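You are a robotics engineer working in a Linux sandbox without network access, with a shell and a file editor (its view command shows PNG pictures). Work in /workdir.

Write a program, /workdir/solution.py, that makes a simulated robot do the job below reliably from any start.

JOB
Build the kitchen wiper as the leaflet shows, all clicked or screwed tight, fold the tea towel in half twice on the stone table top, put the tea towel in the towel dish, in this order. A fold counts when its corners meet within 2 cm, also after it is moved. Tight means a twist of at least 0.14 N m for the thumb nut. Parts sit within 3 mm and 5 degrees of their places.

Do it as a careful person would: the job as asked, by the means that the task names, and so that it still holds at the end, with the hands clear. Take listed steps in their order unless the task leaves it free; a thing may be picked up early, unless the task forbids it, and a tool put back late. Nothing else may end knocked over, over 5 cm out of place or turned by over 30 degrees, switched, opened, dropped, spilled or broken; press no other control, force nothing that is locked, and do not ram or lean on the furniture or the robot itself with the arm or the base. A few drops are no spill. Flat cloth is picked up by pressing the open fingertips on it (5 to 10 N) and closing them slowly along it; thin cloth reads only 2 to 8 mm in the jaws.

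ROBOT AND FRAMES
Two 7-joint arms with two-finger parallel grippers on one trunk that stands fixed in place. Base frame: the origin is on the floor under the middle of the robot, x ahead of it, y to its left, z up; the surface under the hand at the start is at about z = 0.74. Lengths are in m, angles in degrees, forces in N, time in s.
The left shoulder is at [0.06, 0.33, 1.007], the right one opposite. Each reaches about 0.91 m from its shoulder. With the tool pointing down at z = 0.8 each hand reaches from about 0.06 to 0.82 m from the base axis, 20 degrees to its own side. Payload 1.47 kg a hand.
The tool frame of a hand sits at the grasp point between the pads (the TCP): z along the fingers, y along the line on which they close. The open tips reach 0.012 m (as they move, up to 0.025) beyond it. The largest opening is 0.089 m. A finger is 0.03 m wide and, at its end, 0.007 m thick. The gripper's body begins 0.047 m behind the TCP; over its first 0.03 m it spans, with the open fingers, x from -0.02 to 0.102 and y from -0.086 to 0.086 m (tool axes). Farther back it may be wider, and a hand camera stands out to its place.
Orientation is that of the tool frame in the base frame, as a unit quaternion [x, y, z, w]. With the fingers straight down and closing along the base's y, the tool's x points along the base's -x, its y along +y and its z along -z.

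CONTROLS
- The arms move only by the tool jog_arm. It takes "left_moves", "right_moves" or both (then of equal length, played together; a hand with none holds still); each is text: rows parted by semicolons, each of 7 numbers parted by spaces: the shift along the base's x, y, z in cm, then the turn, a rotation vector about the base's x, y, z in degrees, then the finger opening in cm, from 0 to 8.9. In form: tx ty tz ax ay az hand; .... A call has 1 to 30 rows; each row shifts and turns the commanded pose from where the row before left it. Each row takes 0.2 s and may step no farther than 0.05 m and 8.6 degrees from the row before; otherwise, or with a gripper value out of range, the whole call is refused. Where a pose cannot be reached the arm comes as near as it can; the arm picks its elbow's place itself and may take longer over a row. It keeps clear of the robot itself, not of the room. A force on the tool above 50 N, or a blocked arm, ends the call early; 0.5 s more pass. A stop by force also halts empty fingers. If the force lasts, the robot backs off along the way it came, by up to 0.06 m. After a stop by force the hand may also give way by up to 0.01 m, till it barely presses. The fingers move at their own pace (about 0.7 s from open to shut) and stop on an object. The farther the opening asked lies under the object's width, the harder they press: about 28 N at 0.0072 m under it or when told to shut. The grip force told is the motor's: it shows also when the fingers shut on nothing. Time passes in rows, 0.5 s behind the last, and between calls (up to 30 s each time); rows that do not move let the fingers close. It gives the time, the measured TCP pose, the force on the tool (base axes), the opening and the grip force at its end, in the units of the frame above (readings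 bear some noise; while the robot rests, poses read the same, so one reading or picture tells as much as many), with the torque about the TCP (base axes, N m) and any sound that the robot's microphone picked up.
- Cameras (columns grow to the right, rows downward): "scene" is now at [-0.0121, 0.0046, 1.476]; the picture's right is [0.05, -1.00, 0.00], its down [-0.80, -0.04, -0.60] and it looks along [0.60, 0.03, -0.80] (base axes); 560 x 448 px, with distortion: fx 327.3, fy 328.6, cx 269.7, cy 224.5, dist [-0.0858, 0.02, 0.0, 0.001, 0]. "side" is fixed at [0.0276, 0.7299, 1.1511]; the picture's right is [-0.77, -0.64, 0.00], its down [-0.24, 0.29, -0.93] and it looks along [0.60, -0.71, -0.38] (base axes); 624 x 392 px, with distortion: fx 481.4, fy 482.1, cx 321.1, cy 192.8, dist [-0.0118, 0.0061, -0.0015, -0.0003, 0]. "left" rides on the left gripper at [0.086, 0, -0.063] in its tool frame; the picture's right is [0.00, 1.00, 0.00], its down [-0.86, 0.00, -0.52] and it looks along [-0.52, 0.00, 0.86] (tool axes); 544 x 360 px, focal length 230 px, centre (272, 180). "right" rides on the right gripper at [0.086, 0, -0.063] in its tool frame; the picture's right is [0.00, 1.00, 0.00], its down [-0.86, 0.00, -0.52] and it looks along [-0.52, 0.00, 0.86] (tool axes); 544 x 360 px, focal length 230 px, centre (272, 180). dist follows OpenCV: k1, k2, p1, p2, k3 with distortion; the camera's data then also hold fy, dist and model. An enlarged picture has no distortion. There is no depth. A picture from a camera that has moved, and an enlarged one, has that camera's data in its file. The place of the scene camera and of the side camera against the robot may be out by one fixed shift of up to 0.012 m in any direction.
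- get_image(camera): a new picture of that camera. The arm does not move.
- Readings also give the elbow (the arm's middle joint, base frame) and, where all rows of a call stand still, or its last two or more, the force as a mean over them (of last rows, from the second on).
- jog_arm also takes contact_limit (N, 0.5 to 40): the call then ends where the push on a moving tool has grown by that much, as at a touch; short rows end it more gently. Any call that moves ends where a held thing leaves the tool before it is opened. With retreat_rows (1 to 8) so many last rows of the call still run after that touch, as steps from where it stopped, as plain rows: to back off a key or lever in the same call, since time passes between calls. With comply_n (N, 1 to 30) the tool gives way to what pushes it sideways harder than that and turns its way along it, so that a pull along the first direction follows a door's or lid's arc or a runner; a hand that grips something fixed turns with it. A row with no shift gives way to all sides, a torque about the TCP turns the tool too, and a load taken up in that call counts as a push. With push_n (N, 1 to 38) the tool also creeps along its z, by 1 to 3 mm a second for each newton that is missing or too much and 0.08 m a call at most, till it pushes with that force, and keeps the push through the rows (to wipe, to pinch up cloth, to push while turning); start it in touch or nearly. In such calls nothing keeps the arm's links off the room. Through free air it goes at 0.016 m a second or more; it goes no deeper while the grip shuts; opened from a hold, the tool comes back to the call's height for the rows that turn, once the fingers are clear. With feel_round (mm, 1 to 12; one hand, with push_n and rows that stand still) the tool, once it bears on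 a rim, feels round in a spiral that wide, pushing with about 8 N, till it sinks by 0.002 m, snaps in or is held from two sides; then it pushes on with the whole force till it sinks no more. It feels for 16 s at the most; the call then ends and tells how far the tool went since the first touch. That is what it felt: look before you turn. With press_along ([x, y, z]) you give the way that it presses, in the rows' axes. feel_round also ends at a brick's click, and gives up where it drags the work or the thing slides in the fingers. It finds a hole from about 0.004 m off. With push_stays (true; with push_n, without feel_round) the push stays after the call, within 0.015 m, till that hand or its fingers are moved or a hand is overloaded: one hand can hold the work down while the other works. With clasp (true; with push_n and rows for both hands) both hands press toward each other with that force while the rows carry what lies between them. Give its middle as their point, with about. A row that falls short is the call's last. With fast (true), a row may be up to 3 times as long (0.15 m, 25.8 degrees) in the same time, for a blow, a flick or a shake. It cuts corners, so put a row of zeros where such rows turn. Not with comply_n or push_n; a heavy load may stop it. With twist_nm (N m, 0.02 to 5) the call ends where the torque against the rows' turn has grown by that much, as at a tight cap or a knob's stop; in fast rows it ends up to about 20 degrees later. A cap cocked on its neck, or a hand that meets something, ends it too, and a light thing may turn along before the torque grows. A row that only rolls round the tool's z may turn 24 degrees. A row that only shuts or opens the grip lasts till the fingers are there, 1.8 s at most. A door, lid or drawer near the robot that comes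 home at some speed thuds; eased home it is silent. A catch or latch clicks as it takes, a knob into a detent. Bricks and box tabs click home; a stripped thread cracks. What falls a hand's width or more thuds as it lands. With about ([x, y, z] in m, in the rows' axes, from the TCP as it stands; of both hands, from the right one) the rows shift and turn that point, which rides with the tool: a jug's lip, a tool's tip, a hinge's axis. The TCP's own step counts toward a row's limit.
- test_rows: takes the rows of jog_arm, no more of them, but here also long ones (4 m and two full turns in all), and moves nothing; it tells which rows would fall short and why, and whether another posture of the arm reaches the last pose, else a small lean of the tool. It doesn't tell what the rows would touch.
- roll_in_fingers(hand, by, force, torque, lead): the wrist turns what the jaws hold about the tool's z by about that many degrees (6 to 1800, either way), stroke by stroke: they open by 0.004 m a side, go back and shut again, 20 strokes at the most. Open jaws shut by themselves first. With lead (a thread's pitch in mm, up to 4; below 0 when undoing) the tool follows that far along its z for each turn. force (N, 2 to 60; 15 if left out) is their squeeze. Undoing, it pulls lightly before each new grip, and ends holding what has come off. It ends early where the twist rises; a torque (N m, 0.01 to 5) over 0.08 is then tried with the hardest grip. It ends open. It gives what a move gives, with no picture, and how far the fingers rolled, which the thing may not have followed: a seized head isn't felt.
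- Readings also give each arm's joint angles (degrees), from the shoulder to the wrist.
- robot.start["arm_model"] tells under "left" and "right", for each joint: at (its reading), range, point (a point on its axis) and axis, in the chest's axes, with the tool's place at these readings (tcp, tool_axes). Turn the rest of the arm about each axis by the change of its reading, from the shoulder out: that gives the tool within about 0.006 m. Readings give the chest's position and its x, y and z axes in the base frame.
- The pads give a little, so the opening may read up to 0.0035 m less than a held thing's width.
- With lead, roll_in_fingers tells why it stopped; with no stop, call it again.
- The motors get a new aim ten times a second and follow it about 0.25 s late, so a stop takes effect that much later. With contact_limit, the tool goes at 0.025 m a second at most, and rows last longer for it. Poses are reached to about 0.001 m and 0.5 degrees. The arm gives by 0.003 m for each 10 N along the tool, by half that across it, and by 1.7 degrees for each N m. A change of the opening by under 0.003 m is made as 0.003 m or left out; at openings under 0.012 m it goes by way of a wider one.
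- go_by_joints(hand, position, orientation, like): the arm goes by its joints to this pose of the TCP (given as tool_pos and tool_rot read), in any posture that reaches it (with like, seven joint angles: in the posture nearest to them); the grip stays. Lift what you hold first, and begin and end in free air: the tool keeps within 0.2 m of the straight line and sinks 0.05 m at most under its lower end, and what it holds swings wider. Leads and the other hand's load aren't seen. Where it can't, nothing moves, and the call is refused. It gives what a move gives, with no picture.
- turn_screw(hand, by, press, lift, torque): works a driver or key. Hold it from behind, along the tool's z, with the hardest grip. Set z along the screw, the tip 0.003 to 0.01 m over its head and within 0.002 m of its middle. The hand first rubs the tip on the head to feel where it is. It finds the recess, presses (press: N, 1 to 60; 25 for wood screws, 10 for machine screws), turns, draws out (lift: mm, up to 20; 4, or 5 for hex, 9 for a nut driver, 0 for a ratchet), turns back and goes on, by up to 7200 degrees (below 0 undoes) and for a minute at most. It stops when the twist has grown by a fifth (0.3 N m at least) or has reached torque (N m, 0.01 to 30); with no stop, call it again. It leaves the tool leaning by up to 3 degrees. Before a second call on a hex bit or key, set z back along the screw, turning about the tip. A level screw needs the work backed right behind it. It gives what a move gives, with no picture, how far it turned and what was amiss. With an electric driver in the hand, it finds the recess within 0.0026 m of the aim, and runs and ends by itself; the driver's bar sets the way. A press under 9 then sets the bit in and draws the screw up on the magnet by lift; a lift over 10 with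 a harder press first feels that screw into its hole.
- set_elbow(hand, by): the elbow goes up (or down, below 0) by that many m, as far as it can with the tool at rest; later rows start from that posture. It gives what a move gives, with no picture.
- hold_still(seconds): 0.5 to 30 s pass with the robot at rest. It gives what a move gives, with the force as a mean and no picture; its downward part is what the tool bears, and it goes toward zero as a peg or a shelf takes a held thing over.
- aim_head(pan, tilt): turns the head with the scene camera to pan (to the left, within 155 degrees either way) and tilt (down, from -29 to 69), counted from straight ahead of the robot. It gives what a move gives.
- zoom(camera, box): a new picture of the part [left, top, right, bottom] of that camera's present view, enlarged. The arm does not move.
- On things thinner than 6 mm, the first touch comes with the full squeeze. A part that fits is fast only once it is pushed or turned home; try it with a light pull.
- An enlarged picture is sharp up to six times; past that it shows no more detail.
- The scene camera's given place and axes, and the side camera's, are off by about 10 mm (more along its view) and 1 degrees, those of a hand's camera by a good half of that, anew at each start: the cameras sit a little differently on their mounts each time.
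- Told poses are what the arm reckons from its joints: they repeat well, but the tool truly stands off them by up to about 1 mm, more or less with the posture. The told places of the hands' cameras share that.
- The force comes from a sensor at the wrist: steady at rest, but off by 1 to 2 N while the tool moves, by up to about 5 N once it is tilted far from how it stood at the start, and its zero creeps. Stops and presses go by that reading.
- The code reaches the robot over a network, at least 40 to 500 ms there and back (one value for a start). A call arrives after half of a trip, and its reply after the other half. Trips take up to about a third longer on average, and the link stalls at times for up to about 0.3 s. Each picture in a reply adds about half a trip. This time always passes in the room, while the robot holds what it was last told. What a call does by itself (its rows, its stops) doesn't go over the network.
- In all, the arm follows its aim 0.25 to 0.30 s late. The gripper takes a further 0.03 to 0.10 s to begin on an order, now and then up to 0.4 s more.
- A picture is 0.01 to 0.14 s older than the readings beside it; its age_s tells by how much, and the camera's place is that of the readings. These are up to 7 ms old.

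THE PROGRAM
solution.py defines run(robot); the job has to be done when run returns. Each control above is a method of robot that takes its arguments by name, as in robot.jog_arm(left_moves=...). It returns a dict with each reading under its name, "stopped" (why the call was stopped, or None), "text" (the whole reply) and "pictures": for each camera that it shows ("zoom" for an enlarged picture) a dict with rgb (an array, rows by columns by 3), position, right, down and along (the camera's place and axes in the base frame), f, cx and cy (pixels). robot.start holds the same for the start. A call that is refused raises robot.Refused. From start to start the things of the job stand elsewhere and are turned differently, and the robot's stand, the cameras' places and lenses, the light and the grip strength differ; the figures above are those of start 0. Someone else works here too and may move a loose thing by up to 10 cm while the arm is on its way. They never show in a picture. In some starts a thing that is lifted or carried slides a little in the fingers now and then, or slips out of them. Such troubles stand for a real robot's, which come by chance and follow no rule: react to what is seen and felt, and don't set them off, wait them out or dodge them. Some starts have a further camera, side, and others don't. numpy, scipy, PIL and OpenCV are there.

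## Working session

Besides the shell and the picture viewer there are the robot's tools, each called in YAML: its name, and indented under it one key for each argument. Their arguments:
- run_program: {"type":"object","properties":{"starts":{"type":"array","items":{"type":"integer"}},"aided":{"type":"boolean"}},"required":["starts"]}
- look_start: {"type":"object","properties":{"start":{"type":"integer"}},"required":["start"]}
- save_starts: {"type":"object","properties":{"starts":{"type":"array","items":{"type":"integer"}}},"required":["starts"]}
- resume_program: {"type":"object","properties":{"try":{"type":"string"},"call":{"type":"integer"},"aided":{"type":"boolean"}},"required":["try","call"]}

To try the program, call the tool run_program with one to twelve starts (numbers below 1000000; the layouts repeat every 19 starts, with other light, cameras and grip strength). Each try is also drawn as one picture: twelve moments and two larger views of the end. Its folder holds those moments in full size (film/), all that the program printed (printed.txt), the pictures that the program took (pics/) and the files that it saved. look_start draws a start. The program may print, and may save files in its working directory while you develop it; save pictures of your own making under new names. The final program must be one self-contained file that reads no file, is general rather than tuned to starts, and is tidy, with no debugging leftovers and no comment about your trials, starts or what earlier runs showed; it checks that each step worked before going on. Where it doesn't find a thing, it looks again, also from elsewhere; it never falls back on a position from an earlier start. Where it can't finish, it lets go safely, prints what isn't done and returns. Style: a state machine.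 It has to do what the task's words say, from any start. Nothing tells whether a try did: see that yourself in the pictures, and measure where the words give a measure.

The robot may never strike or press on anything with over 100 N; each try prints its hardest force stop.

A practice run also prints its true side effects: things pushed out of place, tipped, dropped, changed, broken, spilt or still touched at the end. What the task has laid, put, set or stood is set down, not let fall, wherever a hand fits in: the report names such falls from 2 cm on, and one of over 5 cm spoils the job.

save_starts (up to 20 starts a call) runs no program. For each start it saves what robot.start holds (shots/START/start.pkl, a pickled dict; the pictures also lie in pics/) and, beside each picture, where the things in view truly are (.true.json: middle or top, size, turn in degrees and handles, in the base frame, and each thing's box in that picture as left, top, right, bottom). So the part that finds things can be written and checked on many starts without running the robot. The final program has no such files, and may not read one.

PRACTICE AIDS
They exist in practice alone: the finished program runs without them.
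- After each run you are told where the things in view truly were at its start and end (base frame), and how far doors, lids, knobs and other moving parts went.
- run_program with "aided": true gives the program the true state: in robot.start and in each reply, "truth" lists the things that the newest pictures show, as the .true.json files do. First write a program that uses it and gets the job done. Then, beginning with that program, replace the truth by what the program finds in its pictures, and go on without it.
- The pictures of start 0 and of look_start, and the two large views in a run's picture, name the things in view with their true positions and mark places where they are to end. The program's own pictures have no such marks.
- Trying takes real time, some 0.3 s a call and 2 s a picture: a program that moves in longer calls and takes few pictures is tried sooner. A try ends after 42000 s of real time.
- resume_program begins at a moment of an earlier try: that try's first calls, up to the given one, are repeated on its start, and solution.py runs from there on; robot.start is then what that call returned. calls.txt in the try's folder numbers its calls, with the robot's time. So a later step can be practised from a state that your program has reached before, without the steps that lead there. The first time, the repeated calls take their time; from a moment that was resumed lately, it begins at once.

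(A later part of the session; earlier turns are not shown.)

View /workdir/pics/m.png

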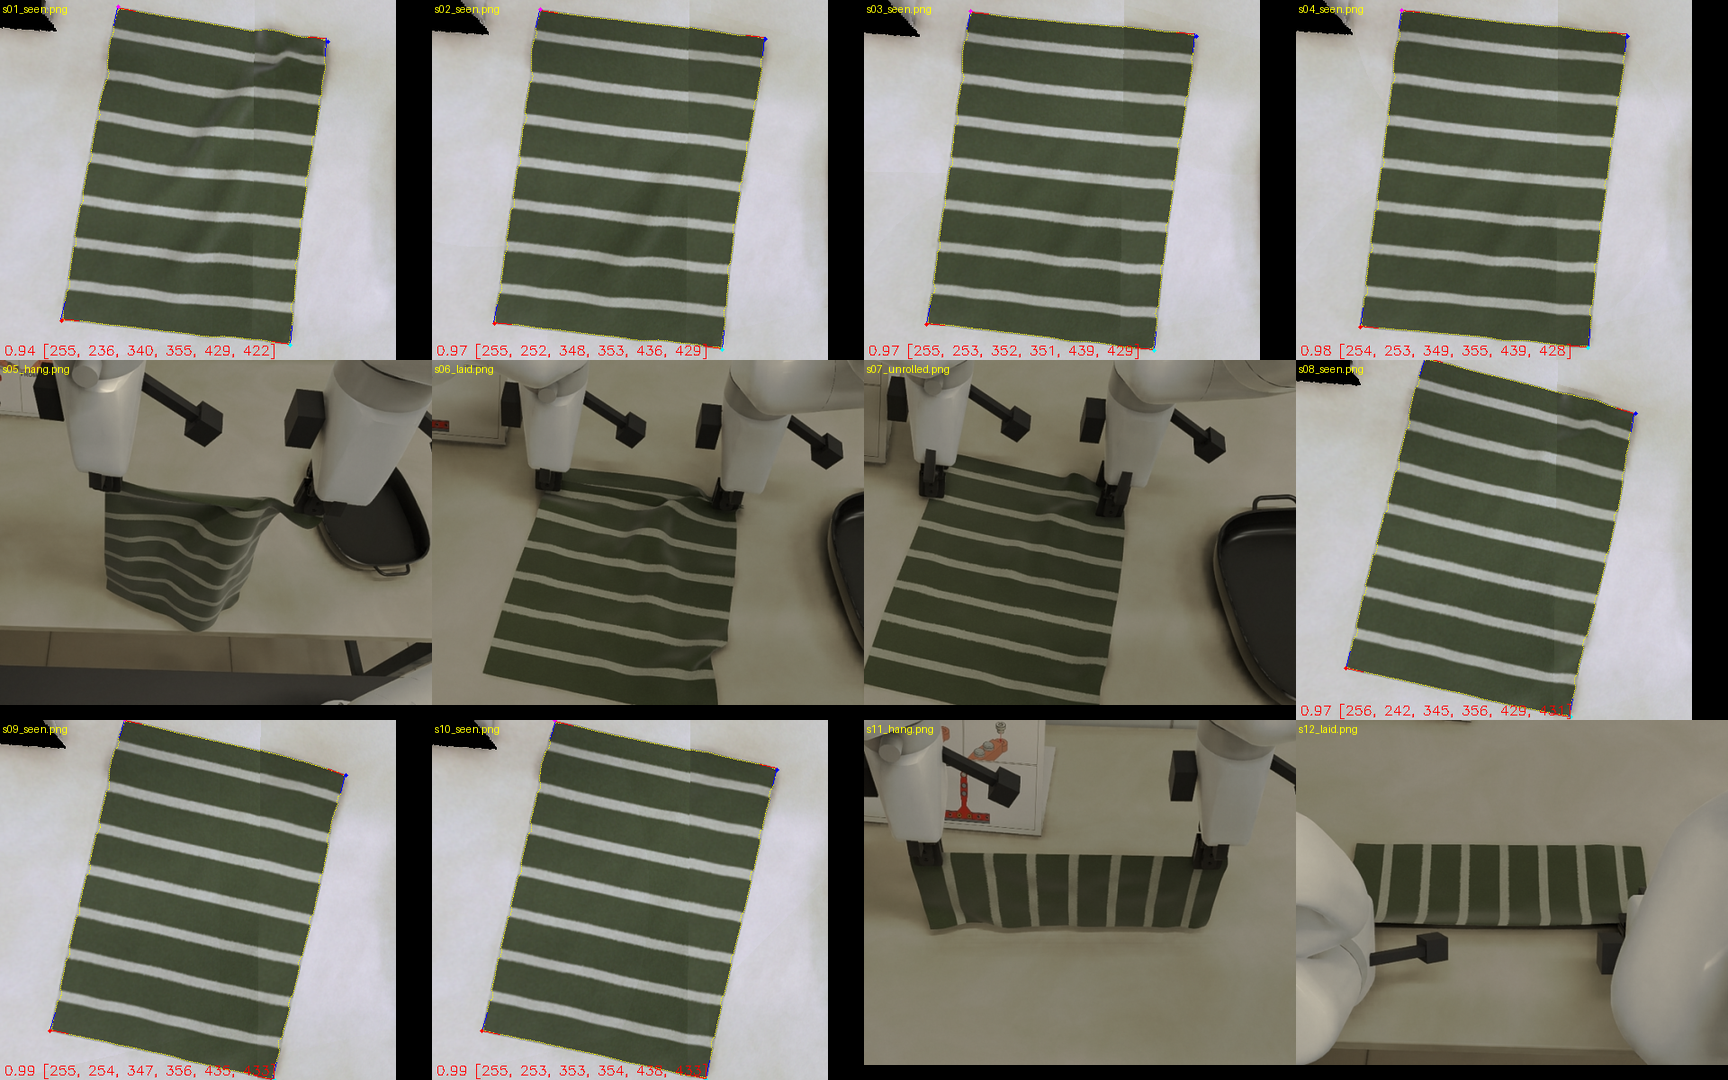

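```bash
cd /workdir/dev && cat p2_vision.py p4_bench.py
```

```text
# ---------------------------------------------------------------- pictures and outlines

CAMERA_AXES = np.array([[0.0, -0.8565, -0.5162], [1.0, 0.0, 0.0], [0.0, -0.5162, 0.8565]])
NOMINAL_MOUNT = Frame(CAMERA_IN_TOOL, CAMERA_AXES)
NO_ERROR = Frame(np.zeros(3))

# Mixes of red, green and blue that are high on a part and low round it. The table is (1, 1, 1).
RED, YELLOW, BLUE = (1.0, -1.0, 0.0), (0.5, 0.5, -1.0), (-1.2, 0.0, 2.0)
BRIGHT, DARK, STEEL = (0.33, 0.34, 0.33), (-0.33, -0.34, -0.33), (-1.0, 1.0, 0.0)


def ring(radius, z, x=0.0, y=0.0, count=32):
    """Points of a level circle; lengths in mm."""
    angles = np.linspace(0, 2 * np.pi, count, endpoint=False)
    return np.c_[x + radius * np.cos(angles), y + radius * np.sin(angles), np.full(count, z)] * MM


def turned(profile, x=0.0, y=0.0, count=32):
    """A convex solid of revolution from (radius, height) pairs in mm."""
    return np.vstack([ring(radius, z, x, y, count) for radius, z in profile])


def block(xs, ys, zs):
    """The corners of a box; lengths in mm."""
    return np.array(list(itertools.product(xs, ys, zs)), float) * MM


def gripper_blocks(opening):
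    """Boxes round the fingers, their links and the gripper's body, in the tool frame."""
    half, tip = opening / 2 / MM, tip_length(opening) / MM
    blocks = [block((-40, 38), (-45, 45), (-120, -62))]
    for side in (-1, 1):
        blocks.append(block((-16, 16), (side * half, side * (half + 9)), (tip - 60, tip)))
        blocks.append(block((-17, 17), (side * (half + 4), side * (half + 30)), (-70, tip - 40)))
    return blocks


@dataclass
class Shape:
    """Convex solids whose outline shows in a picture, holes in them, and solids that only hide.

    `details` are shapes of another colour on it; they help to place it but need not be seen.
    `play` is how far its pieces may stand off one another.
    """

    solids: list
    mixes: tuple
    holes: list = field(default_factory=list)
    blinds: list = field(default_factory=list)
    details: list = field(default_factory=list)
    play: float = 0.0

    @property
    def points(self):
        return np.vstack(self.solids + self.holes)


def inside_convex(polygon, points, margin):
    """Which points lie in a counter-clockwise convex polygon that is grown by the margin."""
    edges = np.roll(polygon, -1, axis=0) - polygon
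    normals = np.c_[edges[:, 1], -edges[:, 0]] / (np.hypot(*edges.T)[:, None] + 1e-9)
    return (points @ normals.T - (polygon * normals).sum(axis=1)).max(axis=1) < margin


def hull_order(pixels):
    return cv2.convexHull(pixels.astype(np.float32), returnPoints=False)[:, 0]


class View:
    """A picture with its camera's geometry and with colours relative to the table top."""

    def __init__(self, picture, error=NO_ERROR, opening=None, white=None):
        axes = np.array([picture[axis] for axis in ("right", "down", "along")], float).T
        self.told = Frame(np.array(picture["position"], float),
                          Rotation.from_matrix(axes).as_matrix())
        self.camera = self.told @ error
        self.focal = float(picture["f"])
        self.centre = np.array([picture["cx"], picture["cy"]], float) - 0.5
        self.rgb = np.asarray(picture["rgb"])[..., :3].astype(np.float32)
        self.size = np.array(self.rgb.shape[1::-1])
        self.tool = self.told @ NOMINAL_MOUNT.inverse()
        self.blinds = [] if opening is None else [self.tool.world(points)
                                                  for points in gripper_blocks(opening)]
        self.picture, self.opening = picture, opening
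        self.white = self.table_colour() if white is None else white
        self.colour = self.rgb / self.white

    def table_colour(self):
        pixels = cv2.blur(self.rgb, (5, 5))[::4, ::4].reshape(-1, 3) + 1.0
        red, green, blue = pixels.T
        stone = (abs(red / green - 1.05) < 0.14) & (abs(blue / green - 0.89) < 0.13) & (green > 60)
        if stone.mean() < 0.02:
            return np.array([135.0, 130.0, 118.0], np.float32)
        return np.median(pixels[stone], axis=0)

    def project(self, points, camera=None):
        local = (camera or self.camera).local(points)
        return self.centre + self.focal * local[..., :2] / np.maximum(local[..., 2:], 0.005)

    def rays(self, pixels):
        flat = (np.asarray(pixels, float) - self.centre) / self.focal
        return np.concatenate([flat, np.ones_like(flat[..., :1])], axis=-1) @ self.camera.axes.T

    def on_level(self, pixels, z):
        """Where the rays through these pixels meet a level plane."""
        rays = self.rays(pixels)
        return self.camera.pos + rays * (z - self.camera.pos[2]) / np.minimum(rays[..., 2:], -1e-3)

    def pixel_size(self, point):
        return self.camera.local(point)[2] / self.focal

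    def hull(self, points):
        pixels = self.project(points)
        return pixels[hull_order(pixels)]

    def shows(self, pixels, blinds=(), border=2.0):
        """Which pixels lie in the picture and behind neither the gripper nor the blinds."""
        free = np.all((pixels > border) & (pixels < self.size - 1 - border), axis=1)
        for points in [*self.blinds, *blinds]:
            free &= ~inside_convex(self.hull(points), pixels, 3.0)
        return free

    def outline(self, shape, frame, blinds=(), count=260):
        """Points on a shape's visible outline, each as weights of two of the shape's points."""
        pieces = shape.solids + shape.holes
        pixels = self.project(frame.world(shape.points))
        firsts = np.cumsum([0] + [len(piece) for piece in pieces])
        loops = [first + hull_order(pixels[first:last]) for first, last in zip(firsts, firsts[1:])]
        start = np.concatenate(loops)
        end = np.concatenate([np.roll(loop, -1) for loop in loops])
        owner = np.concatenate([np.full(len(loop), index) for index, loop in enumerate(loops)])
        edges = pixels[end] - pixels[start]
        lengths = np.hypot(*edges.T) + 1e-9
        marks = np.cumsum(lengths)
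        along = np.arange(1.0, marks[-1], max(1.5, min(marks[-1] / count, 6.0)))
        edge = np.searchsorted(marks, along)
        share = (1 - (marks[edge] - along) / lengths[edge])[:, None]
        start, end, owner = start[edge], end[edge], owner[edge]
        normals = np.c_[edges[edge, 1], -edges[edge, 0]] / lengths[edge, None]
        normals[owner >= len(shape.solids)] *= -1
        places = self.project(frame.world(shape.points[start] * (1 - share)
                                          + shape.points[end] * share))
        keep = self.shows(places, [*blinds, *map(frame.world, shape.blinds)])
        for index, loop in enumerate(loops[:len(shape.solids)]):
            others = (owner != index) & (owner < len(shape.solids))
            keep &= ~(others & inside_convex(pixels[loop], places, 1.0))
        return start[keep], end[keep], share[keep], places[keep], normals[keep]

    def edges_near(self, places, normals, mixes, reach):
        """Along each normal, the offset and the height of the best step out of the part."""
        blur = max(0.8, reach / 10)
        offsets = np.arange(-math.ceil(reach) - 1, math.ceil(reach) + 1.1, 0.5)
        grid = (places[:, None] + offsets[:, None] * normals[:, None]).astype(np.float32)
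        profiles = cv2.remap(cv2.GaussianBlur(self.colour, (0, 0), blur), grid[..., 0],
                             grid[..., 1], cv2.INTER_LINEAR, borderMode=cv2.BORDER_REPLICATE)
        falls = (profiles[:, :-4] - profiles[:, 4:]) @ np.array(mixes).T
        falls, offsets = falls.max(axis=2) * (blur + 0.7), offsets[2:-2]
        best = np.argmax(falls[:, 1:-1] * (1 - 0.4 * (offsets[1:-1] / reach) ** 2), axis=1) + 1
        before, peak, after = (falls[np.arange(len(best)), best + k] for k in (-1, 0, 1))
        bend = np.minimum(before - 2 * peak + after, -1e-6)
        return offsets[best] + 0.5 * np.clip((before - after) / (2 * bend), -1, 1), peak


@dataclass
class Match:
    """Outline points of a shape and the edges that were found for them in one view."""

    view: View
    points: np.ndarray
    normals: np.ndarray
    targets: np.ndarray
    sought: int
    pixel: float

    @classmethod
    def find(cls, view, shape, frame, reach, blinds=()):
        start, end, share, places, normals = view.outline(shape, frame, blinds)
        points = shape.points[start] * (1 - share) + shape.points[end] * share
        pixel = max(view.pixel_size(frame.world(shape.points.mean(axis=0))), 0.05 * MM)
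        if len(points) == 0:
            return cls(view, points, normals, places, 0, pixel)
        offsets, heights = view.edges_near(places, normals, shape.mixes, max(reach / pixel, 2.0))
        clear = heights > 0.07
        targets = places + offsets[:, None] * normals
        return cls(view, points[clear], normals[clear], targets[clear], len(points), pixel)

    def misses(self, frame, camera=None):
        """How far the outline lies from the edges, in mm."""
        places = self.view.project(frame.world(self.points), camera)
        return ((places - self.targets) * self.normals).sum(axis=1) * self.pixel / MM

    def hits(self, frame, tolerance):
        return int(np.sum(abs(self.misses(frame)) < max(tolerance, 0.9 * self.pixel) / MM))


def nudged(frame, change):
    """The frame shifted (mm) and turned (degrees) about its own origin, in the base's axes."""
    return Frame(frame.pos + np.asarray(change[:3]) * MM, turn_by(change[3:]) @ frame.axes)


ON_TABLE = (30.0, 30.0, 0.0, 0.0, 0.0, 20.0)


def fit_shape(shape, frame, views, freedom=ON_TABLE, reach=4 * MM, blinds=(), tolerance=0.45 * MM):
    """Move a shape until its outline lies on the edges; returns its frame and the share that fits.

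    `freedom` is the expected error of the guess in x, y, z (mm) and about x, y, z (degrees).
    """
    freedom = np.array(freedom, float)
    free = freedom > 0
    guess, values = frame, np.zeros(free.sum())

    def placed(values):
        change = np.zeros(6)
        change[free] = values
        return nudged(guess, change)

    def residuals(values):
        frame = placed(values)
        return np.concatenate([match.misses(frame) for match in matches]
                              + [0.5 * values / freedom[free]])

    for span in np.geomspace(reach, 0.7 * MM + shape.play, 4):
        outlines = [Match.find(view, shape, frame, span, blinds) for view in views]
        if sum(len(match.points) for match in outlines) < 12:
            return frame, 0.0
        matches = outlines + [Match.find(view, detail, frame, span, blinds)
                              for view in views for detail in shape.details]
        values = optimize.least_squares(residuals, values, loss="cauchy", max_nfev=25,
                                        f_scale=span / MM / 4).x
        frame = placed(values)
    return frame, sum(m.hits(frame, tolerance + shape.play) for m in outlines) / sum(m.sought for m in outlines)


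def follow_shape(shape, frame, view, freedom=ON_TABLE, blinds=(), least_merit=0.6):
    """The frame of a known thing that may have moved a little, or None if it is not there."""
    best, best_merit = None, least_merit
    for slack in (1, 2.5, 6):
        found, merit = fit_shape(shape, frame, [view], slack * np.array(freedom), slack * 3.5 * MM, blinds, MM)
        if merit > best_merit:
            best, best_merit = found, merit + 0.03
        if merit > 0.85:
            break
    log("  follow", round(best_merit - 0.03, 2), slack, round(merit, 2), (found.pos - frame.pos) * 1000, rotation_vector(found.axes @ frame.axes.T).round(1))
    draw(view, [(shape, best or found, blinds)], f"look{COUNT[0]}.png")
    return best


# ---------------------------------------------------------------- the table and its other things

TABLE_LOW, TABLE_HIGH = np.array([0.18, -0.80]), np.array([1.0, 0.72])
PARTS_LOW = np.array([0.18, -0.42])
LEAFLET_WIDTH, LEAFLET_HEIGHT = 0.42, 0.30


class Eye:
    """A hand camera, with what is known of its mount and of its colours."""

    def __init__(self, arm):
        self.arm, self.error, self.white = arm, NO_ERROR, None
        picture = arm.body.robot.start["pictures"][arm.side]
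        self.size = np.array(np.shape(picture["rgb"])[1::-1], float)
        self.focal = float(picture["f"])

    def take(self, box):
        reply = self.arm.body.call("zoom", camera=self.arm.side, box=[round(side) for side in box])
        return View(reply["pictures"]["zoom"], self.error, self.arm.width, self.white)

    def look(self, points, margin=0.01):
        """An enlarged picture of the points and of a margin round them."""
        camera = self.arm.pose @ NOMINAL_MOUNT @ self.error
        offsets = block((-1, 1), (-1, 1), (0,)) / MM * margin
        local = camera.local((np.asarray(points)[:, None] + offsets).reshape(-1, 3))
        pixels = np.clip(self.size / 2 + self.focal * local[:, :2] / np.maximum(local[:, 2:], 0.01), 0, self.size)
        half = self.size / 2 * max(0.17, *np.ptp(pixels, axis=0) / self.size)
        middle = np.clip((pixels.min(axis=0) + pixels.max(axis=0)) / 2, half, self.size - half)
        return self.take([*(middle - half), *(middle + half)])

    def look_round(self):
        """Three enlarged pictures that cover what the open fingers leave free."""
        boxes = ((0, 0, 0.55, 0.7), (0.45, 0, 1, 0.7), (0.22, 0.33, 0.78, 1))
        return [self.take(np.tile(self.size, 2) * box) for box in boxes]

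    def corrected(self, views):
        return [View(view.picture, self.error, view.opening, self.white) for view in views]


def raised_points(views):
    """Points in space, from the features that two views from different places share."""
    sift, points = cv2.SIFT_create(contrastThreshold=0.02), []
    features = [sift.detectAndCompute(np.clip(view.colour[..., 1] * 140, 0, 255).astype(np.uint8), None)
                for view in views]
    for (a, (keys_a, codes_a)), (b, (keys_b, codes_b)) in itertools.combinations(zip(views, features), 2):
        base = b.camera.pos - a.camera.pos
        if np.linalg.norm(base) < 0.05 or min(len(keys_a), len(keys_b)) < 2:
            continue
        for best, second in cv2.BFMatcher().knnMatch(codes_a, codes_b, 2):
            if best.distance < 0.8 * second.distance:
                ray_a, ray_b = a.rays(keys_a[best.queryIdx].pt), b.rays(keys_b[best.trainIdx].pt)
                depths = np.linalg.lstsq(np.c_[ray_a, -ray_b], base, rcond=None)[0]
                if depths.min() > 0.1 and np.linalg.norm(depths[0] * ray_a - depths[1] * ray_b - base) < 3 * MM:
                    points.append(a.camera.pos + depths[0] * ray_a)
    return np.reshape(points, (-1, 3))


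@dataclass
class Leaflet:
    """The leaning sheet. Its frame lies on its lower edge, with x pointing away from the robot."""

    foot: Frame
    slope: float

    @classmethod
    def find(cls, views):
        points = raised_points(views) - TABLE_Z * UP
        points = points[(points[:, 2] > 0.03) & (points[:, 2] < 0.4) & (abs(points[:, 0] - 0.8) < 0.4)]
        if len(points) < 30:
            raise Setback("the leaflet was not found")
        terms = np.c_[np.ones(len(points)), points[:, 1:]]
        plane = [np.median(points[:, 0]), 0, 0]
        for scale in (0.02, 0.004):
            plane = optimize.least_squares(lambda plane: terms @ plane - points[:, 0], plane,
                                           loss="cauchy", f_scale=scale).x
        y = np.median(points[abs(terms @ plane - points[:, 0]) < 4 * MM, 1])
        foot = Frame.level([plane[0] + plane[1] * y, y, TABLE_Z], -math.degrees(math.atan(plane[1])))
        return cls(foot, plane[2]).centred(views)

    def centred(self, views):
        """The same plane, with its middle between the edges where the sheet is brighter than the table."""
        step = 2 * MM
        across, up = np.meshgrid(np.arange(-0.36, 0.36, step), np.arange(0.006, 0.07, step))
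        points = self.foot.world(np.stack([self.slope * up, across, up], axis=-1))
        rises = 0.0
        for view in views:
            pixels = view.project(points).astype(np.float32)
            light = cv2.remap(view.colour.min(axis=2), pixels[..., 0], pixels[..., 1], cv2.INTER_LINEAR)
            light[~view.shows(pixels.reshape(-1, 2)).reshape(up.shape)] = np.nan
            light = np.clip(light, 0.9, 1.3)
            rises = rises + np.nansum(light[:, 4:] - light[:, :-4], axis=0)
        width = round(LEAFLET_WIDTH / step)
        middle = across[0, 2 + np.argmax(rises[:-width] - rises[width:])] + LEAFLET_WIDTH / 2
        return Leaflet(Frame(self.foot.world([0, middle, 0]), self.foot.axes), self.slope)

    def sheet(self, columns=2, rows=2):
        across, up = np.meshgrid(np.linspace(-0.52, 0.52, columns) * LEAFLET_WIDTH, np.linspace(0, LEAFLET_HEIGHT, rows))
        return self.foot.world(np.c_[self.slope * up.ravel(), across.ravel(), up.ravel()])

    def kept_away(self, pose, gap=0.16):
        """The pose, drawn back so far that the hand and its load can turn freely."""
        ahead, across, _ = self.foot.local(pose.pos)
        if abs(across) > LEAFLET_WIDTH / 2 + gap or ahead < -gap:
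            return pose
        return pose.shifted(-(ahead + gap) * self.foot.axes[:, 0])


def table_edge(views, low, high, axis, inwards):
    """Where between two corners all views show the floor giving way to the top, going along an axis."""
    step, rises, counts = 2 * MM, 0.0, 0.0
    for view in views:
        plan = Plan(view, low, high, TABLE_Z, step)
        light, seen = (np.moveaxis(layer, axis, 0) for layer in (plan.raw.sum(axis=2), plan.seen.astype(np.uint8)))
        light = np.log(ndimage.uniform_filter1d(light, 25, axis=1) + 0.3)
        seen = ndimage.minimum_filter(seen, (7, 25))[2:-2]
        rises = rises + (np.clip(inwards * (light[4:] - light[:-4]), -0.12, 0.12) * seen).sum(axis=1)
        counts = counts + seen.sum(axis=1)
    return low[axis] + step * (2 + int(np.argmax(rises / (counts + 200))))


def towel_mask(plan):
    """The green of the towel, together with the pale stripes in it."""
    green = cv2.morphologyEx(plan.mask("green").astype(np.uint8), cv2.MORPH_OPEN, disc(2 * MM / plan.step))
    green = np.any([np.zeros_like(green), *blobs(green, 0.00012 / plan.step ** 2)], axis=0)
    dull = plan.mask("dull") & (ndimage.distance_transform_edt(~green) < 0.025 / plan.step)
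    cloth = cv2.morphologyEx((dull | green).astype(np.uint8), cv2.MORPH_CLOSE, disc(0.009 / plan.step))
    return np.any([np.zeros_like(dull), *blobs(ndimage.binary_fill_holes(cloth), 0.001 / plan.step ** 2)], axis=0)


def carved(views, mask_of, levels, blinds, step=4 * MM):
    """The points at these heights that lie within a thing's outline in nearly all views."""
    points = []
    for level in levels:
        plans = [Plan(view, TABLE_LOW, TABLE_HIGH, TABLE_Z + level, step, blinds) for view in views]
        inside = np.sum([mask_of(plan) & plan.seen for plan in plans], axis=0)
        seen = np.sum([plan.seen for plan in plans], axis=0)
        solid = cv2.morphologyEx(((inside >= 2) & (inside >= 0.8 * seen)).astype(np.uint8), cv2.MORPH_OPEN, disc(1))
        patches = blobs(solid, 0.001 / step ** 2)
        if patches:
            points.append(plans[0].points(max(patches, key=np.sum)))
    return np.vstack([np.zeros((0, 3)), *points])


def dish_mask(plan):
    dark = cv2.morphologyEx((plan.mask("black") & ~towel_mask(plan)).astype(np.uint8), cv2.MORPH_OPEN, disc(2))
    return ndimage.binary_fill_holes(cv2.morphologyEx(dark, cv2.MORPH_CLOSE, disc(0.02 / plan.step)))


def find_dish(views, blinds):
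    points = carved(views, dish_mask, (0.02,), blinds)[:, :2]
    if len(points) > 1000:
        guess = Frame.level(at_height(points.mean(axis=0), TABLE_Z), bearing(np.linalg.eigh(np.cov(points.T))[1][:, 1]))
        frame, merit = fit_shape(DISH.shape, guess, views, reach=0.02, blinds=blinds)
        log("dish", frame.pos, frame.yaw, merit)
        if merit > 0.5:
            return Part(DISH, frame)
    raise Lost("the towel dish was not found")


def merged(sightings, least_merit=0.8):
    """The parts that several views agree on, each where its closest views put it."""
    groups = []
    for part, pixel in sorted(sightings, key=lambda sighting: sighting[1] / sighting[0].merit ** 4):
        for group in groups:
            if group[0].kind is part.kind and distance(group[0].middle, part.middle) < 0.012:
                group.append(part)
                break
        else:
            groups.append([part])
    groups.sort(key=lambda group: (group[0].kind.is_round, -sum(part.merit - least_merit + 0.15 for part in group)))
    parts = []
    for group in groups:
        part = group[0]
        wanted = sum(other.kind is part.kind for other in parts) < part.kind.count
        if wanted and max(other.merit for other in group) > least_merit and not any(other.covers(part.middle) for other in parts):
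            parts.append(part)
    return parts


def gaps_to_boxes(points, boxes):
    """How far each point is from the nearest of the boxes, which are given by their corners."""
    return np.min([np.linalg.norm(np.maximum(np.maximum(box.min(axis=0) - points, points - box.max(axis=0)), 0), axis=1)
                   for box in boxes], axis=0)


class Bench:
    """What is known of the things on the table."""

    def __init__(self):
        self.parts = []
        self.work = None
        self.leaflet = self.dish = None
        self.front = self.left_end = None
        self.towel = np.zeros((0, 3))

    @property
    def things(self):
        return self.parts + ([self.work] if self.work else [])

    @property
    def blinds(self):
        return [self.leaflet.sheet()]

    def obstacles(self, *ignored, sheet=True, towel=True):
        """Points on the tops of everything that stands on the table."""
        return np.vstack([self.towel] * towel + [self.leaflet.sheet(60, 45)] * sheet
                         + [part.tops for part in [*self.things, self.dish] if part and part not in ignored])
```

```bash
cd /workdir/dev && cat p3_parts.py p8_survey.py
```

```text
# ---------------------------------------------------------------- the wiper's parts
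# All parts have z = 0 at their underside. In the head's frame x runs along the head and y
# towards the end of the handle. Lengths in this section are in mm.

STUDS, PEGS = (-24, 24), (-108, -68, 68, 108)
PAD_PEGS, EYE = (102, 138), 186


def rounded_section(y, half_width, bottom, top, radius):
    """A cross-section of the handle, with rounded corners."""
    return np.array([[side * (half_width - radius + radius * math.cos(angle)), y,
                      level + way * radius * math.sin(angle)]
                     for side in (-1, 1) for way, level in ((-1, bottom + radius), (1, top - radius))
                     for angle in np.radians([0, 30, 60, 90])]) * MM


def stud(x, bottom):
    return turned([(2.9, bottom), (2.9, 32.5), (1.8, 34)], x, count=12)


def peg(x, bottom):
    return turned([(3, bottom), (3, 25), (2.2, 25.8)], x, count=12)


HEAD_PLATE = np.vstack([block((-120, 120), (-15, 15), (1, 6)), block((-119, 119), (-14, 14), (0, 7))])
SEATED_BAR = np.vstack([block((-120, 120), (-14.5,), (11, 19)), block((-120, 120), (14.5,), (18, 19))])
STRIP_LIP = block((-120.5, 120.5), (15, 20), (0, 11))
HANDLE_SOLIDS = [
    np.vstack([block((-36.9, 36.9), (-14.5, 14.3), (19.3, 24)), block((-11, 11), (44.8,), (19.3, 24))]),
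    np.vstack([rounded_section(y, 10.6, 8.5, 24, 1.5) for y in (36.8, 68)]),
    np.vstack([rounded_section(y, half, 0, 24, 5.5)
               for y, half in ((62, 11.2), (100, 16.9), (140.5, 16.9), (171.6, 13.6))]),
    turned([(16, 0), (16, 15.6)], 0, EYE)]


@dataclass(frozen=True, eq=False)
class Kind:
    """A kind of part: how it looks, where its body is, and how it is gripped."""

    name: str
    count: int
    shape: Shape
    body: list
    colour: str
    height: float
    grip_width: float
    grip_point: tuple = (0, 0)
    grip_floor: float = 0.8
    grip_offsets: tuple = (0, -9, 9)
    long_axis: float = None
    grip_yaw: float = 0
    reversible: bool = False
    shaded_shape: Shape = None

    @property
    def close_shape(self):
        """Its look on the work, in the shade of the hand."""
        return self.shaded_shape or self.shape

    @property
    def is_round(self):
        return self.long_axis is None

    def tops(self):
        """Points that cover the top of each of its solids."""
        points = []
        for solid in self.body:
            outline = solid[hull_order(solid[:, :2] / MM), :2]
            grid = np.stack(np.meshgrid(*(np.linspace(low, high, math.ceil((high - low) / 0.003) + 1)
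                                          for low, high in zip(outline.min(axis=0), outline.max(axis=0)))), axis=-1)
            grid = np.vstack([outline, grid.reshape(-1, 2)])
            grid = grid[inside_convex(outline / MM, grid / MM, 0.1)]
            points.append(np.c_[grid, np.full(len(grid), solid[:, 2].max())])
        return np.vstack(points)


def round_kind(name, count, profile, mixes, colour, shape=None, **grip):
    solid = turned(profile)
    radii, heights = zip(*profile)
    return Kind(name, count, shape or Shape([solid], mixes), [solid], colour, max(heights),
                2 * max(radii), **grip)


ALONG_BAR = (0, -35, 35, -70, 70)
HEAD = Kind("wiper head", 1,
            Shape([HEAD_PLATE] + [peg(x, 7) for x in PEGS], (RED,), blinds=[stud(x, 7) for x in STUDS],
                  details=[Shape([stud(x, 7) for x in STUDS], (STEEL,))]),
            [HEAD_PLATE] + [stud(x, 7) for x in STUDS] + [peg(x, 7) for x in PEGS],
            "red", 7, 53.8, grip_floor=12, long_axis=0, grip_yaw=90, reversible=True)
STRIP = Kind("rubber strip", 1,
             Shape([block((-120.5, 120.5), (-28, 17), (4,))], (BLUE,),
                   [ring(3.65, 4, x) for x in STUDS + PEGS], [STRIP_LIP]),
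             [block((-120.5, 120.5), (-28, 20), (0, 4)), STRIP_LIP],
             "blue", 4, 4, grip_point=(0, 18), grip_floor=5, grip_offsets=ALONG_BAR, long_axis=0)
BAR = Kind("clamp bar", 1,
           Shape([block((-120, 120), (-14.5, 14.5), (0, 8))], (RED,),
                 [ring(3.6, 8, x) for x in STUDS + PEGS]),
           [block((-120, 120), (-14.5, 14.5), (0, 8))], "red", 8, 29, grip_offsets=ALONG_BAR,
           long_axis=0, reversible=True)
HANDLE = Kind("wiper handle", 1,
              Shape(HANDLE_SOLIDS, (RED,), [ring(3.7, 24, x) for x in STUDS] + [ring(7.9, 15.5, 0, EYE)]),
              HANDLE_SOLIDS, "red", 20, 34, grip_point=(0, 120), grip_floor=4, long_axis=90, grip_yaw=90)
BUTTON = round_kind("black button", 4, [(7.9, 0), (7.9, 8.8), (6, 10.8)], (DARK,), "black", grip_floor=2)
NUT = round_kind("thumb nut", 2, [(10.65, 0), (10.65, 12)], (YELLOW,), "yellow",
                 shaded_shape=Shape([turned([(10.65, 0), (10.65, 12)])], (YELLOW, STEEL, DARK)))
PAD = round_kind("grip pad", 2, [(12.5, 0), (12.5, 8), (10.7, 9.8)], ((-2, 0, 2), DARK), "blue")
EYELET_SOLIDS = [turned([(7, 0), (7.6, 0.8), (7.6, 10)]), turned([(10.8, 10), (10.8, 17.4), (10.2, 18)])]
EYELET = round_kind("hanging eyelet", 1, [(10.8, 0), (10.8, 18)], (), "white", grip_floor=11.5,
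                    shape=Shape([ring(10.75, 17.6)], (BRIGHT,), [ring(4.4, 17)]),
                    shaded_shape=Shape(EYELET_SOLIDS, (BRIGHT, DARK, STEEL)))
DISH_SOLID = np.vstack([ring(radius, z, x, y, 24) for x, y in itertools.product((-57, 57), (-20, 20))
                        for radius, z in ((77, 33), (77, 30), (63, 0))])
DISH = Kind("towel dish", 1, Shape([DISH_SOLID], (DARK,), play=1.5 * MM),
            [DISH_SOLID, block((-160, 160), (-35, 35), (28, 36))], "black", 33, 194, long_axis=0, reversible=True)
KINDS = (HEAD, STRIP, BAR, HANDLE, BUTTON, NUT, PAD, EYELET)


@dataclass(eq=False)
class Part:
    kind: Kind
    frame: Frame
    merit: float = 0.0

    @property
    def middle(self):
        return self.frame.world(np.array([*self.kind.grip_point, self.kind.height / 2]) * MM)

    @property
    def solids(self):
        return [self.frame.world(points) for points in self.kind.body]

    @property
    def tops(self):
        return self.frame.world(self.kind.tops)

    def covers(self, point):
        return np.hypot(*(self.tops - point)[:, :2].T).min() < 4 * MM


@dataclass(frozen=True, eq=False)
class Seat:
    """A step of the leaflet: a part's place on the head, and the turns that it may have there.

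    `entry` is the height over that place at which the part first meets its pegs, and `rest` the
    greatest height at which it is on them. `aside` is where to hold it so that the hand camera
    can see past it, and `press_at` where the fingers can press on it without meeting the handle.
    """

    kind: Kind
    place: tuple
    turns: tuple
    entry: float
    rest: float
    aside: tuple = (0, 0, 0)
    press_at: tuple = (0, 0, 0)

    def frames(self, head):
        return [head @ Frame.level(np.array(self.place) * MM, turn) for turn in self.turns]

    @property
    def solids(self):
        return Part(self.kind, self.frames(NO_ERROR)[0]).solids


ANY_TURN = (0, 90, 180, 270)
SEATS = [Seat(STRIP, (0, 0, 7), (0,), 27, 3, (0, -48, 0)),
         Seat(BAR, (0, 0, 11), (0, 180), 23, 8, (0, -48, 0)),
         *(Seat(BUTTON, (x, 0, 19), (90, 270), 7, 3.5) for x in (-68, 68, -108, 108)),
         Seat(HANDLE, (0, 0, 0), (0,), 15, 3, (0, -110, 25)),
         *(Seat(NUT, (x, 0, 24), ANY_TURN, 10, 8) for x in STUDS),
         *(Seat(PAD, (0, y, 24), (90, 270), 5, 3) for y in PAD_PEGS),
         Seat(EYELET, (0, EYE, 6), (90, 270), 10, 7.5, press_at=(0, 6, 0))]
HANDLE_STEP = [seat.kind for seat in SEATS].index(HANDLE)


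def work_kind(count):
    """The wiper after so many steps, known by the outline of its uppermost long parts."""
    if count == 0:
        return HEAD
    added = [solid for seat in SEATS[:count] for solid in seat.solids]
    small = [solid for seat in SEATS[:count] if seat.kind.is_round for solid in seat.solids]
    posts = [stud(x, 11) for x in STUDS] + [peg(x, 11) for x in PEGS]
    wiper = replace(HEAD, name="wiper", body=HEAD.body + added, grip_floor=21)
    if count == 1:
        shape = Shape([block((-120.5, 120.5), (-28, 17), (11,)), added[1]], (BLUE,), blinds=posts,
                      details=[Shape([peg(x, 11) for x in PEGS], (RED,))])
        return replace(wiper, shape=shape, colour="blue", height=11, reversible=False)
    if count <= HANDLE_STEP:
        details = [Shape([stud(x, 19) for x in STUDS], (STEEL,)), Shape(small, (DARK,))][:1 + bool(small)]
        return replace(wiper, shape=Shape([SEATED_BAR], (RED,), blinds=posts + small, details=details), height=19)
    shape = Shape([SEATED_BAR] + HANDLE_SOLIDS, (RED,), blinds=posts + small,
                  details=[Shape(small[:4], (DARK,))], play=1.5 * MM)
    if count == HANDLE_STEP + 1:
        return replace(wiper, shape=shape, height=20, long_axis=90, grip_floor=26, reversible=False)
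    return replace(HANDLE, name="wiper", body=wiper.body, shape=shape)


WORK_KINDS = [work_kind(count) for count in range(len(SEATS) + 1)]


def bearer_shape(step):
    """The outline of what bears the seat of a step; the handle has some play on the studs."""
    whole = WORK_KINDS[step].shape
    if step <= HANDLE_STEP:
        return whole
    if SEATS[step].kind is NUT:
        return replace(whole, solids=[SEATED_BAR], blinds=whole.blinds + HANDLE_SOLIDS, play=0.0)
    return Shape(HANDLE_SOLIDS, (RED,), blinds=whole.blinds + [SEATED_BAR])


# ---------------------------------------------------------------- finding things


def disc(radius):
    span = np.arange(-math.ceil(radius), math.ceil(radius) + 1)
    return (np.hypot(*np.meshgrid(span, span)) <= radius).astype(np.uint8)


class Plan:
    """A view redrawn as seen from straight above; rows run along x and columns along y."""

    def __init__(self, view, low, high, z, step=MM, blinds=()):
        self.low, self.z, self.step = np.array(low[:2], float), z, step
        rows, columns = (np.arange(a, b, step) for a, b in zip(low[:2], high[:2]))
        points = np.stack(np.broadcast_arrays(rows[:, None], columns, z), axis=-1)
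        u, v = np.moveaxis(view.project(points).astype(np.float32), -1, 0)
        free = np.full(view.rgb.shape[:2], 255, np.uint8)
        for blind in [*view.blinds, *blinds]:
            cv2.fillConvexPoly(free, np.clip(view.hull(blind), -2e4, 2e4).astype(np.int32), 0)
        rays = points - view.camera.pos
        self.slant = np.hypot(rays[..., 0], rays[..., 1]) / -rays[..., 2]
        self.seen = (self.slant < 2.2) & (cv2.remap(free, u, v, cv2.INTER_LINEAR) == 255)
        shrink = max(0.5, 0.4 * step / view.pixel_size(view.on_level(view.size / 2, z)))
        self.raw = cv2.remap(cv2.GaussianBlur(view.colour, (0, 0), shrink), u, v, cv2.INTER_LINEAR)
        self.colour = self.raw / self.bare_top()

    def take_in(self, other):
        """Take over what another plan of the same area shows from more nearly above."""
        better = other.seen & (~self.seen | (other.slant < self.slant))
        for layer in ("raw", "colour", "slant", "seen"):
            getattr(self, layer)[better] = getattr(other, layer)[better]
        return self

    def bare_top(self):
        """The colour that the table top has at each place, shadows included."""
        red, green, blue = np.moveaxis(self.raw, -1, 0)
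        stone = self.seen & (green > 0.62) & (abs(red - green) < 0.08) & (abs(blue - green + 0.03) < 0.1)
        size = (int(0.07 / self.step) | 1,) * 2
        weight = stone.astype(np.float32)
        total = cv2.blur(self.raw * weight[..., None], size)
        return (total + 0.02) / (cv2.blur(weight, size)[..., None] + 0.02)

    def point(self, column, row):
        return np.array([*(self.low + self.step * np.array([row, column])), self.z])

    def points(self, mask):
        return np.c_[self.low + self.step * np.argwhere(mask), np.full(int(mask.sum()), self.z)]

    def pixels(self, points):
        return ((np.asarray(points)[..., :2] - self.low) / self.step)[..., ::-1]

    def sample(self, mask, points):
        """A mask's values at these points; it is empty beyond the plan."""
        columns, rows = np.moveaxis(self.pixels(points), -1, 0)
        return ndimage.map_coordinates(mask, [rows, columns], order=0)

    def mask(self, colour):
        red, green, blue = np.moveaxis(self.colour, -1, 0)
        if colour == "red":
            found = (red - green > 0.3) & (green - blue < 0.28) & (red > 1.45 * green)
        elif colour == "yellow":
            found = (green - blue > 0.28) & (red > 0.97 * green)
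        elif colour == "blue":
            found = blue - red > 0.09 + 0.05 * green
        elif colour == "green":
            found = (green - red > 0.055 * (green + 0.1)) & (green - blue > 0.11 * (green + 0.1)) & (green < 0.8)
        elif colour == "dull":
            found = (green < 0.68) & (red < green + 0.06)
        elif colour == "black":
            found = (self.colour.max(axis=2) < 0.58) & (red < green + 0.1) & (blue > 0.8 * green)
        else:
            found = self.white_rings()
        return found & self.seen

    def white_rings(self):
        """Discs round the places where a bright ring encloses a darker hole."""
        light = self.colour[..., 2] * 0.5 + self.colour[..., 1] * 0.5
        scale = MM / self.step
        hole, inner, outer = (np.pad(disc(r * scale), math.ceil(10 * scale) - math.ceil(r * scale))
                              .astype(np.float32) for r in (3, 6, 10))
        band = (outer - inner) / (outer - inner).sum()
        rim = cv2.filter2D(light, -1, band)
        unevenness = np.sqrt(np.maximum(cv2.filter2D(light ** 2, -1, band) - rim ** 2, 0))
        depth = rim - cv2.filter2D(light, -1, hole / hole.sum())
        tint = cv2.filter2D(abs(self.colour[..., 0] - self.colour[..., 2]), -1, band)
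        cores = (rim > 1.04) & (depth > 0.2 + unevenness) & (tint < 0.2)
        return cv2.dilate(cores.astype(np.uint8), disc(9 * scale)) > 0


def blobs(mask, smallest, largest=np.inf):
    """The connected patches of a mask whose area in pixels lies between the bounds."""
    count, labels, stats, _ = cv2.connectedComponentsWithStats(mask.astype(np.uint8))
    return [labels == index for index in range(1, count)
            if smallest <= stats[index, cv2.CC_STAT_AREA] <= largest]


def round_guesses(kind, plan):
    radius = kind.grip_width / 2 * MM / plan.step
    mask = cv2.morphologyEx(plan.mask(kind.colour).astype(np.uint8), cv2.MORPH_CLOSE, disc(radius / 3))
    mask = cv2.morphologyEx(mask, cv2.MORPH_OPEN, disc(radius / 2))
    for blob in blobs(mask, 1.2 * radius ** 2, 9 * radius ** 2):
        yield Frame.level(at_height(plan.points(blob).mean(axis=0), TABLE_Z))


def main_directions(plan, blob):
    """The bearings of a patch's long axis and of its longest straight sides."""
    points = plan.points(blob)[:, :2]
    directions = [bearing(np.linalg.eigh(np.cov(points.T))[1][:, 1])]
    contour = max(cv2.findContours(blob.astype(np.uint8), cv2.RETR_EXTERNAL, cv2.CHAIN_APPROX_NONE)[0], key=len)
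    corners = cv2.approxPolyDP(contour, 6 * MM / plan.step, True)[:, 0, ::-1] * plan.step
    for side in sorted(np.roll(corners, 1, axis=0) - corners, key=np.linalg.norm, reverse=True)[:6]:
        if np.linalg.norm(side) > 0.06 and all(abs(wrap(bearing(side) - known, 180)) > 4 for known in directions):
            directions.append(bearing(side))
    return directions


def long_guesses(kind, plan):
    """Slide the part's footprint over each large patch of its colour."""
    mask = cv2.morphologyEx(plan.mask(kind.colour).astype(np.uint8), cv2.MORPH_CLOSE, disc(2 * MM / plan.step))
    half = round(0.21 / plan.step)
    for blob in blobs(mask, 0.0025 / plan.step ** 2):
        signs = np.where(blob, 1.0, -1.0 * (plan.seen & (mask == 0))).astype(np.float32)
        left, top, width, height = cv2.boundingRect(blob.astype(np.uint8))
        signs = np.pad(signs, 2 * half)[top:top + height + 4 * half, left:left + width + 4 * half]
        guesses = []
        for direction, flip in itertools.product(main_directions(plan, blob), (0, 180)):
            turn = Frame.level([0, 0, 0], direction - kind.long_axis + flip)
            footprint = np.zeros((2 * half + 1,) * 2, np.uint8)
            for solid in kind.shape.solids:
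                pixels = turn.world(solid)[:, 1::-1] / plan.step + half
                cv2.fillConvexPoly(footprint, pixels[hull_order(pixels)].round().astype(np.int32), 1)
            stencil = 1.5 * footprint - 0.5 * cv2.dilate(footprint, disc(8 * MM / plan.step))
            scores = cv2.matchTemplate(signs, stencil.astype(np.float32), cv2.TM_CCORR)
            _, score, _, (column, row) = cv2.minMaxLoc(scores / abs(stencil).sum())
            place = plan.point(left + column - half, top + row - half)
            guesses.append((score, Frame(at_height(place, TABLE_Z), turn.axes)))
        guesses.sort(key=lambda guess: -guess[0])
        for score, frame in guesses[:1 if kind.long_axis else 4]:
            if score > max(0.42, guesses[0][0] - 0.15):
                yield frame


def has_studs(view, frame):
    """Tells the head, with two grey studs among its red pegs, from the clamp bar."""
    def redness(xs):
        pixels = view.project(frame.world(block(xs, (0,), (11, 14, 17))))
        columns, rows = pixels[view.shows(pixels)].round().astype(int).T
        red, green, _ = view.colour[rows, columns].T
        return np.mean((red - green) / (red + green + 0.1)) if len(rows) else np.nan
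    return bool(redness(PEGS) - redness(STUDS) > 0.17)


def find_parts(view, kinds, low, high, blinds=(), freedom=ON_TABLE):
    """The parts of these kinds that the view shows between two corners of the table."""
    found, plans = [], {}
    for kind in kinds:
        z = TABLE_Z + (kind.height if kind is EYELET or not kind.is_round else kind.height / 2) * MM
        style = (round(z / 0.01), MM if kind.is_round else 2 * MM)
        if style not in plans:
            plans[style] = Plan(view, low, high, z, style[1], blinds)
        guesses = (round_guesses if kind.is_round else long_guesses)(kind, plans[style])
        parts = [Part(kind, *fit_shape(kind.shape, guess, [view], freedom,
                                       (2.5 if kind.is_round else 6) * MM, blinds)) for guess in guesses]
        for part in sorted(parts, key=lambda part: -part.merit):
            repeated = any(other.kind is kind and distance(other.middle, part.middle) < 0.02 for other in found)
            mistaken = kind in (HEAD, BAR) and has_studs(view, part.frame) != (kind is HEAD)
            if part.merit > 0.5 and not repeated and not mistaken:
                found.append(part)
    return found


def mount_error(parts, views, measured=False):
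    """How a hand camera really sits, so that all its views agree on where the parts lie.

    The parts' places are solved for as well, unless they have been measured before.
    """
    matches = []
    for (index, part), view in itertools.product(enumerate(parts), views):
        frame, merit = fit_shape(part.kind.shape, part.frame, [view], (20, 20, 15, 0.7, 0.7, 10), 12 * MM)
        match = Match.find(view, part.kind.shape, frame, MM)
        if merit > 0.6 and len(match.points) > 60:
            matches.append((index, match))

    def misses(values):
        error = nudged(NO_ERROR, values[:6])
        placed = [nudged(part.frame, [0, 0, 0, 0, 0, 0] if measured else [x, y, 0, 0, 0, yaw])
                  for part, (x, y, yaw) in zip(parts, values[6:].reshape(-1, 3))]
        return np.concatenate([match.misses(placed[index], match.view.told @ error) for index, match in matches]
                              + [0.01 * values])

    if len({match.view.told.pos.tobytes() for _, match in matches}) < (2 if measured else 3):
        raise Setback("too few clear views to find out how the hand camera sits")
    values = optimize.least_squares(misses, np.zeros(6 + 3 * len(parts)), loss="soft_l1").x
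    result = optimize.least_squares(misses, values, loss="cauchy", f_scale=0.5)
    if np.median(abs(result.fun)) > 0.6:
        raise Setback("the views of the hand camera do not agree")
    return nudged(NO_ERROR, result.x[:6])


# ---------------------------------------------------------------- looking over the table

FORWARD = lean_towards(0, 20)
LEFT_LOOKOUTS = [tool_frame([0.36, 0.08, 1.08], 0), tool_frame([0.60, 0.10, 1.08], 130, FORWARD),
                 tool_frame([0.64, 0.33, 1.08], 215, FORWARD), tool_frame([0.36, 0.42, 1.08], -20)]
RIGHT_LOOKOUTS = [tool_frame([0.38, -0.42, 1.08], 20), tool_frame([0.62, -0.25, 1.08], 180, FORWARD / 2),
                  tool_frame([0.52, -0.06, 1.0], 110)]


class Surveyor:
    """Finds out where everything lies, and how the hand cameras sit."""

    def __init__(self, hands):
        self.hands, self.bench = hands, hands.bench
        self.left, self.right = hands.body.arms

    def tour(self, arm, lookouts):
        views = []
        for lookout in lookouts:
            self.hands.go(arm, lookout, WIDE_OPEN)
            views += self.hands.eyes[arm].look_round()
        return views

    def sightings(self, views, kinds, blinds, freedom=ON_TABLE):
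        low = (self.bench.front or PARTS_LOW[0], PARTS_LOW[1])
        return [(part, view.pixel_size(part.middle)) for view in views
                for part in find_parts(view, kinds, low, TABLE_HIGH, blinds, freedom)]

    def first_look(self):
        """Work out the left camera's mount, the leaflet's place and the table's edge."""
        bench, eye = self.bench, self.hands.eyes[self.left]
        self.right.take_posture(PARKING["right"])
        self.left.take_posture(LEFT_LOOKOUTS[0])
        views = self.tour(self.left, LEFT_LOOKOUTS)
        rough = merged(self.sightings(views, (HANDLE, BAR, HEAD), (), (30, 30, 15, 0, 0, 20)))
        rough = [Part(part.kind, Frame.level(at_height(part.frame.pos, TABLE_Z), part.frame.yaw)) for part in rough]
        eye.error = mount_error(rough, views)
        views = eye.corrected(views)
        bench.leaflet = Leaflet.find(views)
        bench.front = table_edge(views, (TABLE_LOW[0], -0.6), (0.56, 0.5), 0, 1) + 0.01
        self.find_parts(views, 0)
        used = bench.obstacles()[:, 1].max()
        bench.left_end = max(used, table_edge(views, (bench.front, used + 0.01), (bench.front + 0.32, 0.9), 1, -1) - 0.05)
        log("survey", eye.error.pos * 1000, rotation_vector(eye.error.axes))
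        long_parts = [part for part in bench.things if not part.kind.is_round]
        near = min((part for part in long_parts if part.kind is not STRIP), key=lambda part: abs(distance(part.middle, self.left.shoulder) - 0.45))
        close = []
        for roll in (300, 220, 140, 60):
            pose = tool_frame(at_height(near.middle, 0.85), self.left.azimuth(near.middle) + roll)
            self.hands.go(self.left, bench.leaflet.kept_away(pose))
            close.append(eye.look(near.frame.world(near.kind.shape.points), 0.01))
        eye.error = mount_error(long_parts, views + close * 2)
        log("close", eye.error.pos * 1000, rotation_vector(eye.error.axes))
        views = eye.corrected(views)
        for part in long_parts:
            part.frame = fit_shape(part.kind.shape, part.frame, views, blinds=bench.blinds)[0]
        eye = self.hands.eyes[self.right]
        right_views = self.tour(self.right, RIGHT_LOOKOUTS)
        eye.error = mount_error(long_parts, right_views, measured=True)
        log("right", eye.error.pos * 1000, rotation_vector(eye.error.axes))
        right_views = eye.corrected(right_views)
        bench.towel = carved(right_views, towel_mask, (0.005, 0.02, 0.035, 0.05), bench.blinds)
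        bench.dish = find_dish(right_views, bench.blinds)

    def look_again(self, step):
        """Find the work and the parts that are left anew; the right hand looks too if one is missing."""
        views = self.tour(self.left, LEFT_LOOKOUTS)
        self.find_parts(views, step)
        if len(self.bench.parts) < len(SEATS) - step:
            self.find_parts(views + self.tour(self.right, RIGHT_LOOKOUTS), step)

    def find_parts(self, views, step):
        bench = self.bench
        for kind in WORK_KINDS[step:step + 2]:
            works = merged(self.sightings(views, [kind], bench.blinds), 0.8 if kind is HEAD else 0.6)
            if works:
                break
        else:
            raise Lost(f"the {WORK_KINDS[step].name} was not found")
        bench.work = Part(WORK_KINDS[step], works[0].frame)
        needed = [seat.kind for seat in SEATS[step:]]
        parts = merged(self.sightings(views, set(needed), bench.blinds + works[0].solids * (kind is not HEAD)))
        bench.parts = [part for kind in KINDS
                       for part in [part for part in parts if part.kind is kind][:needed.count(kind)]]
```

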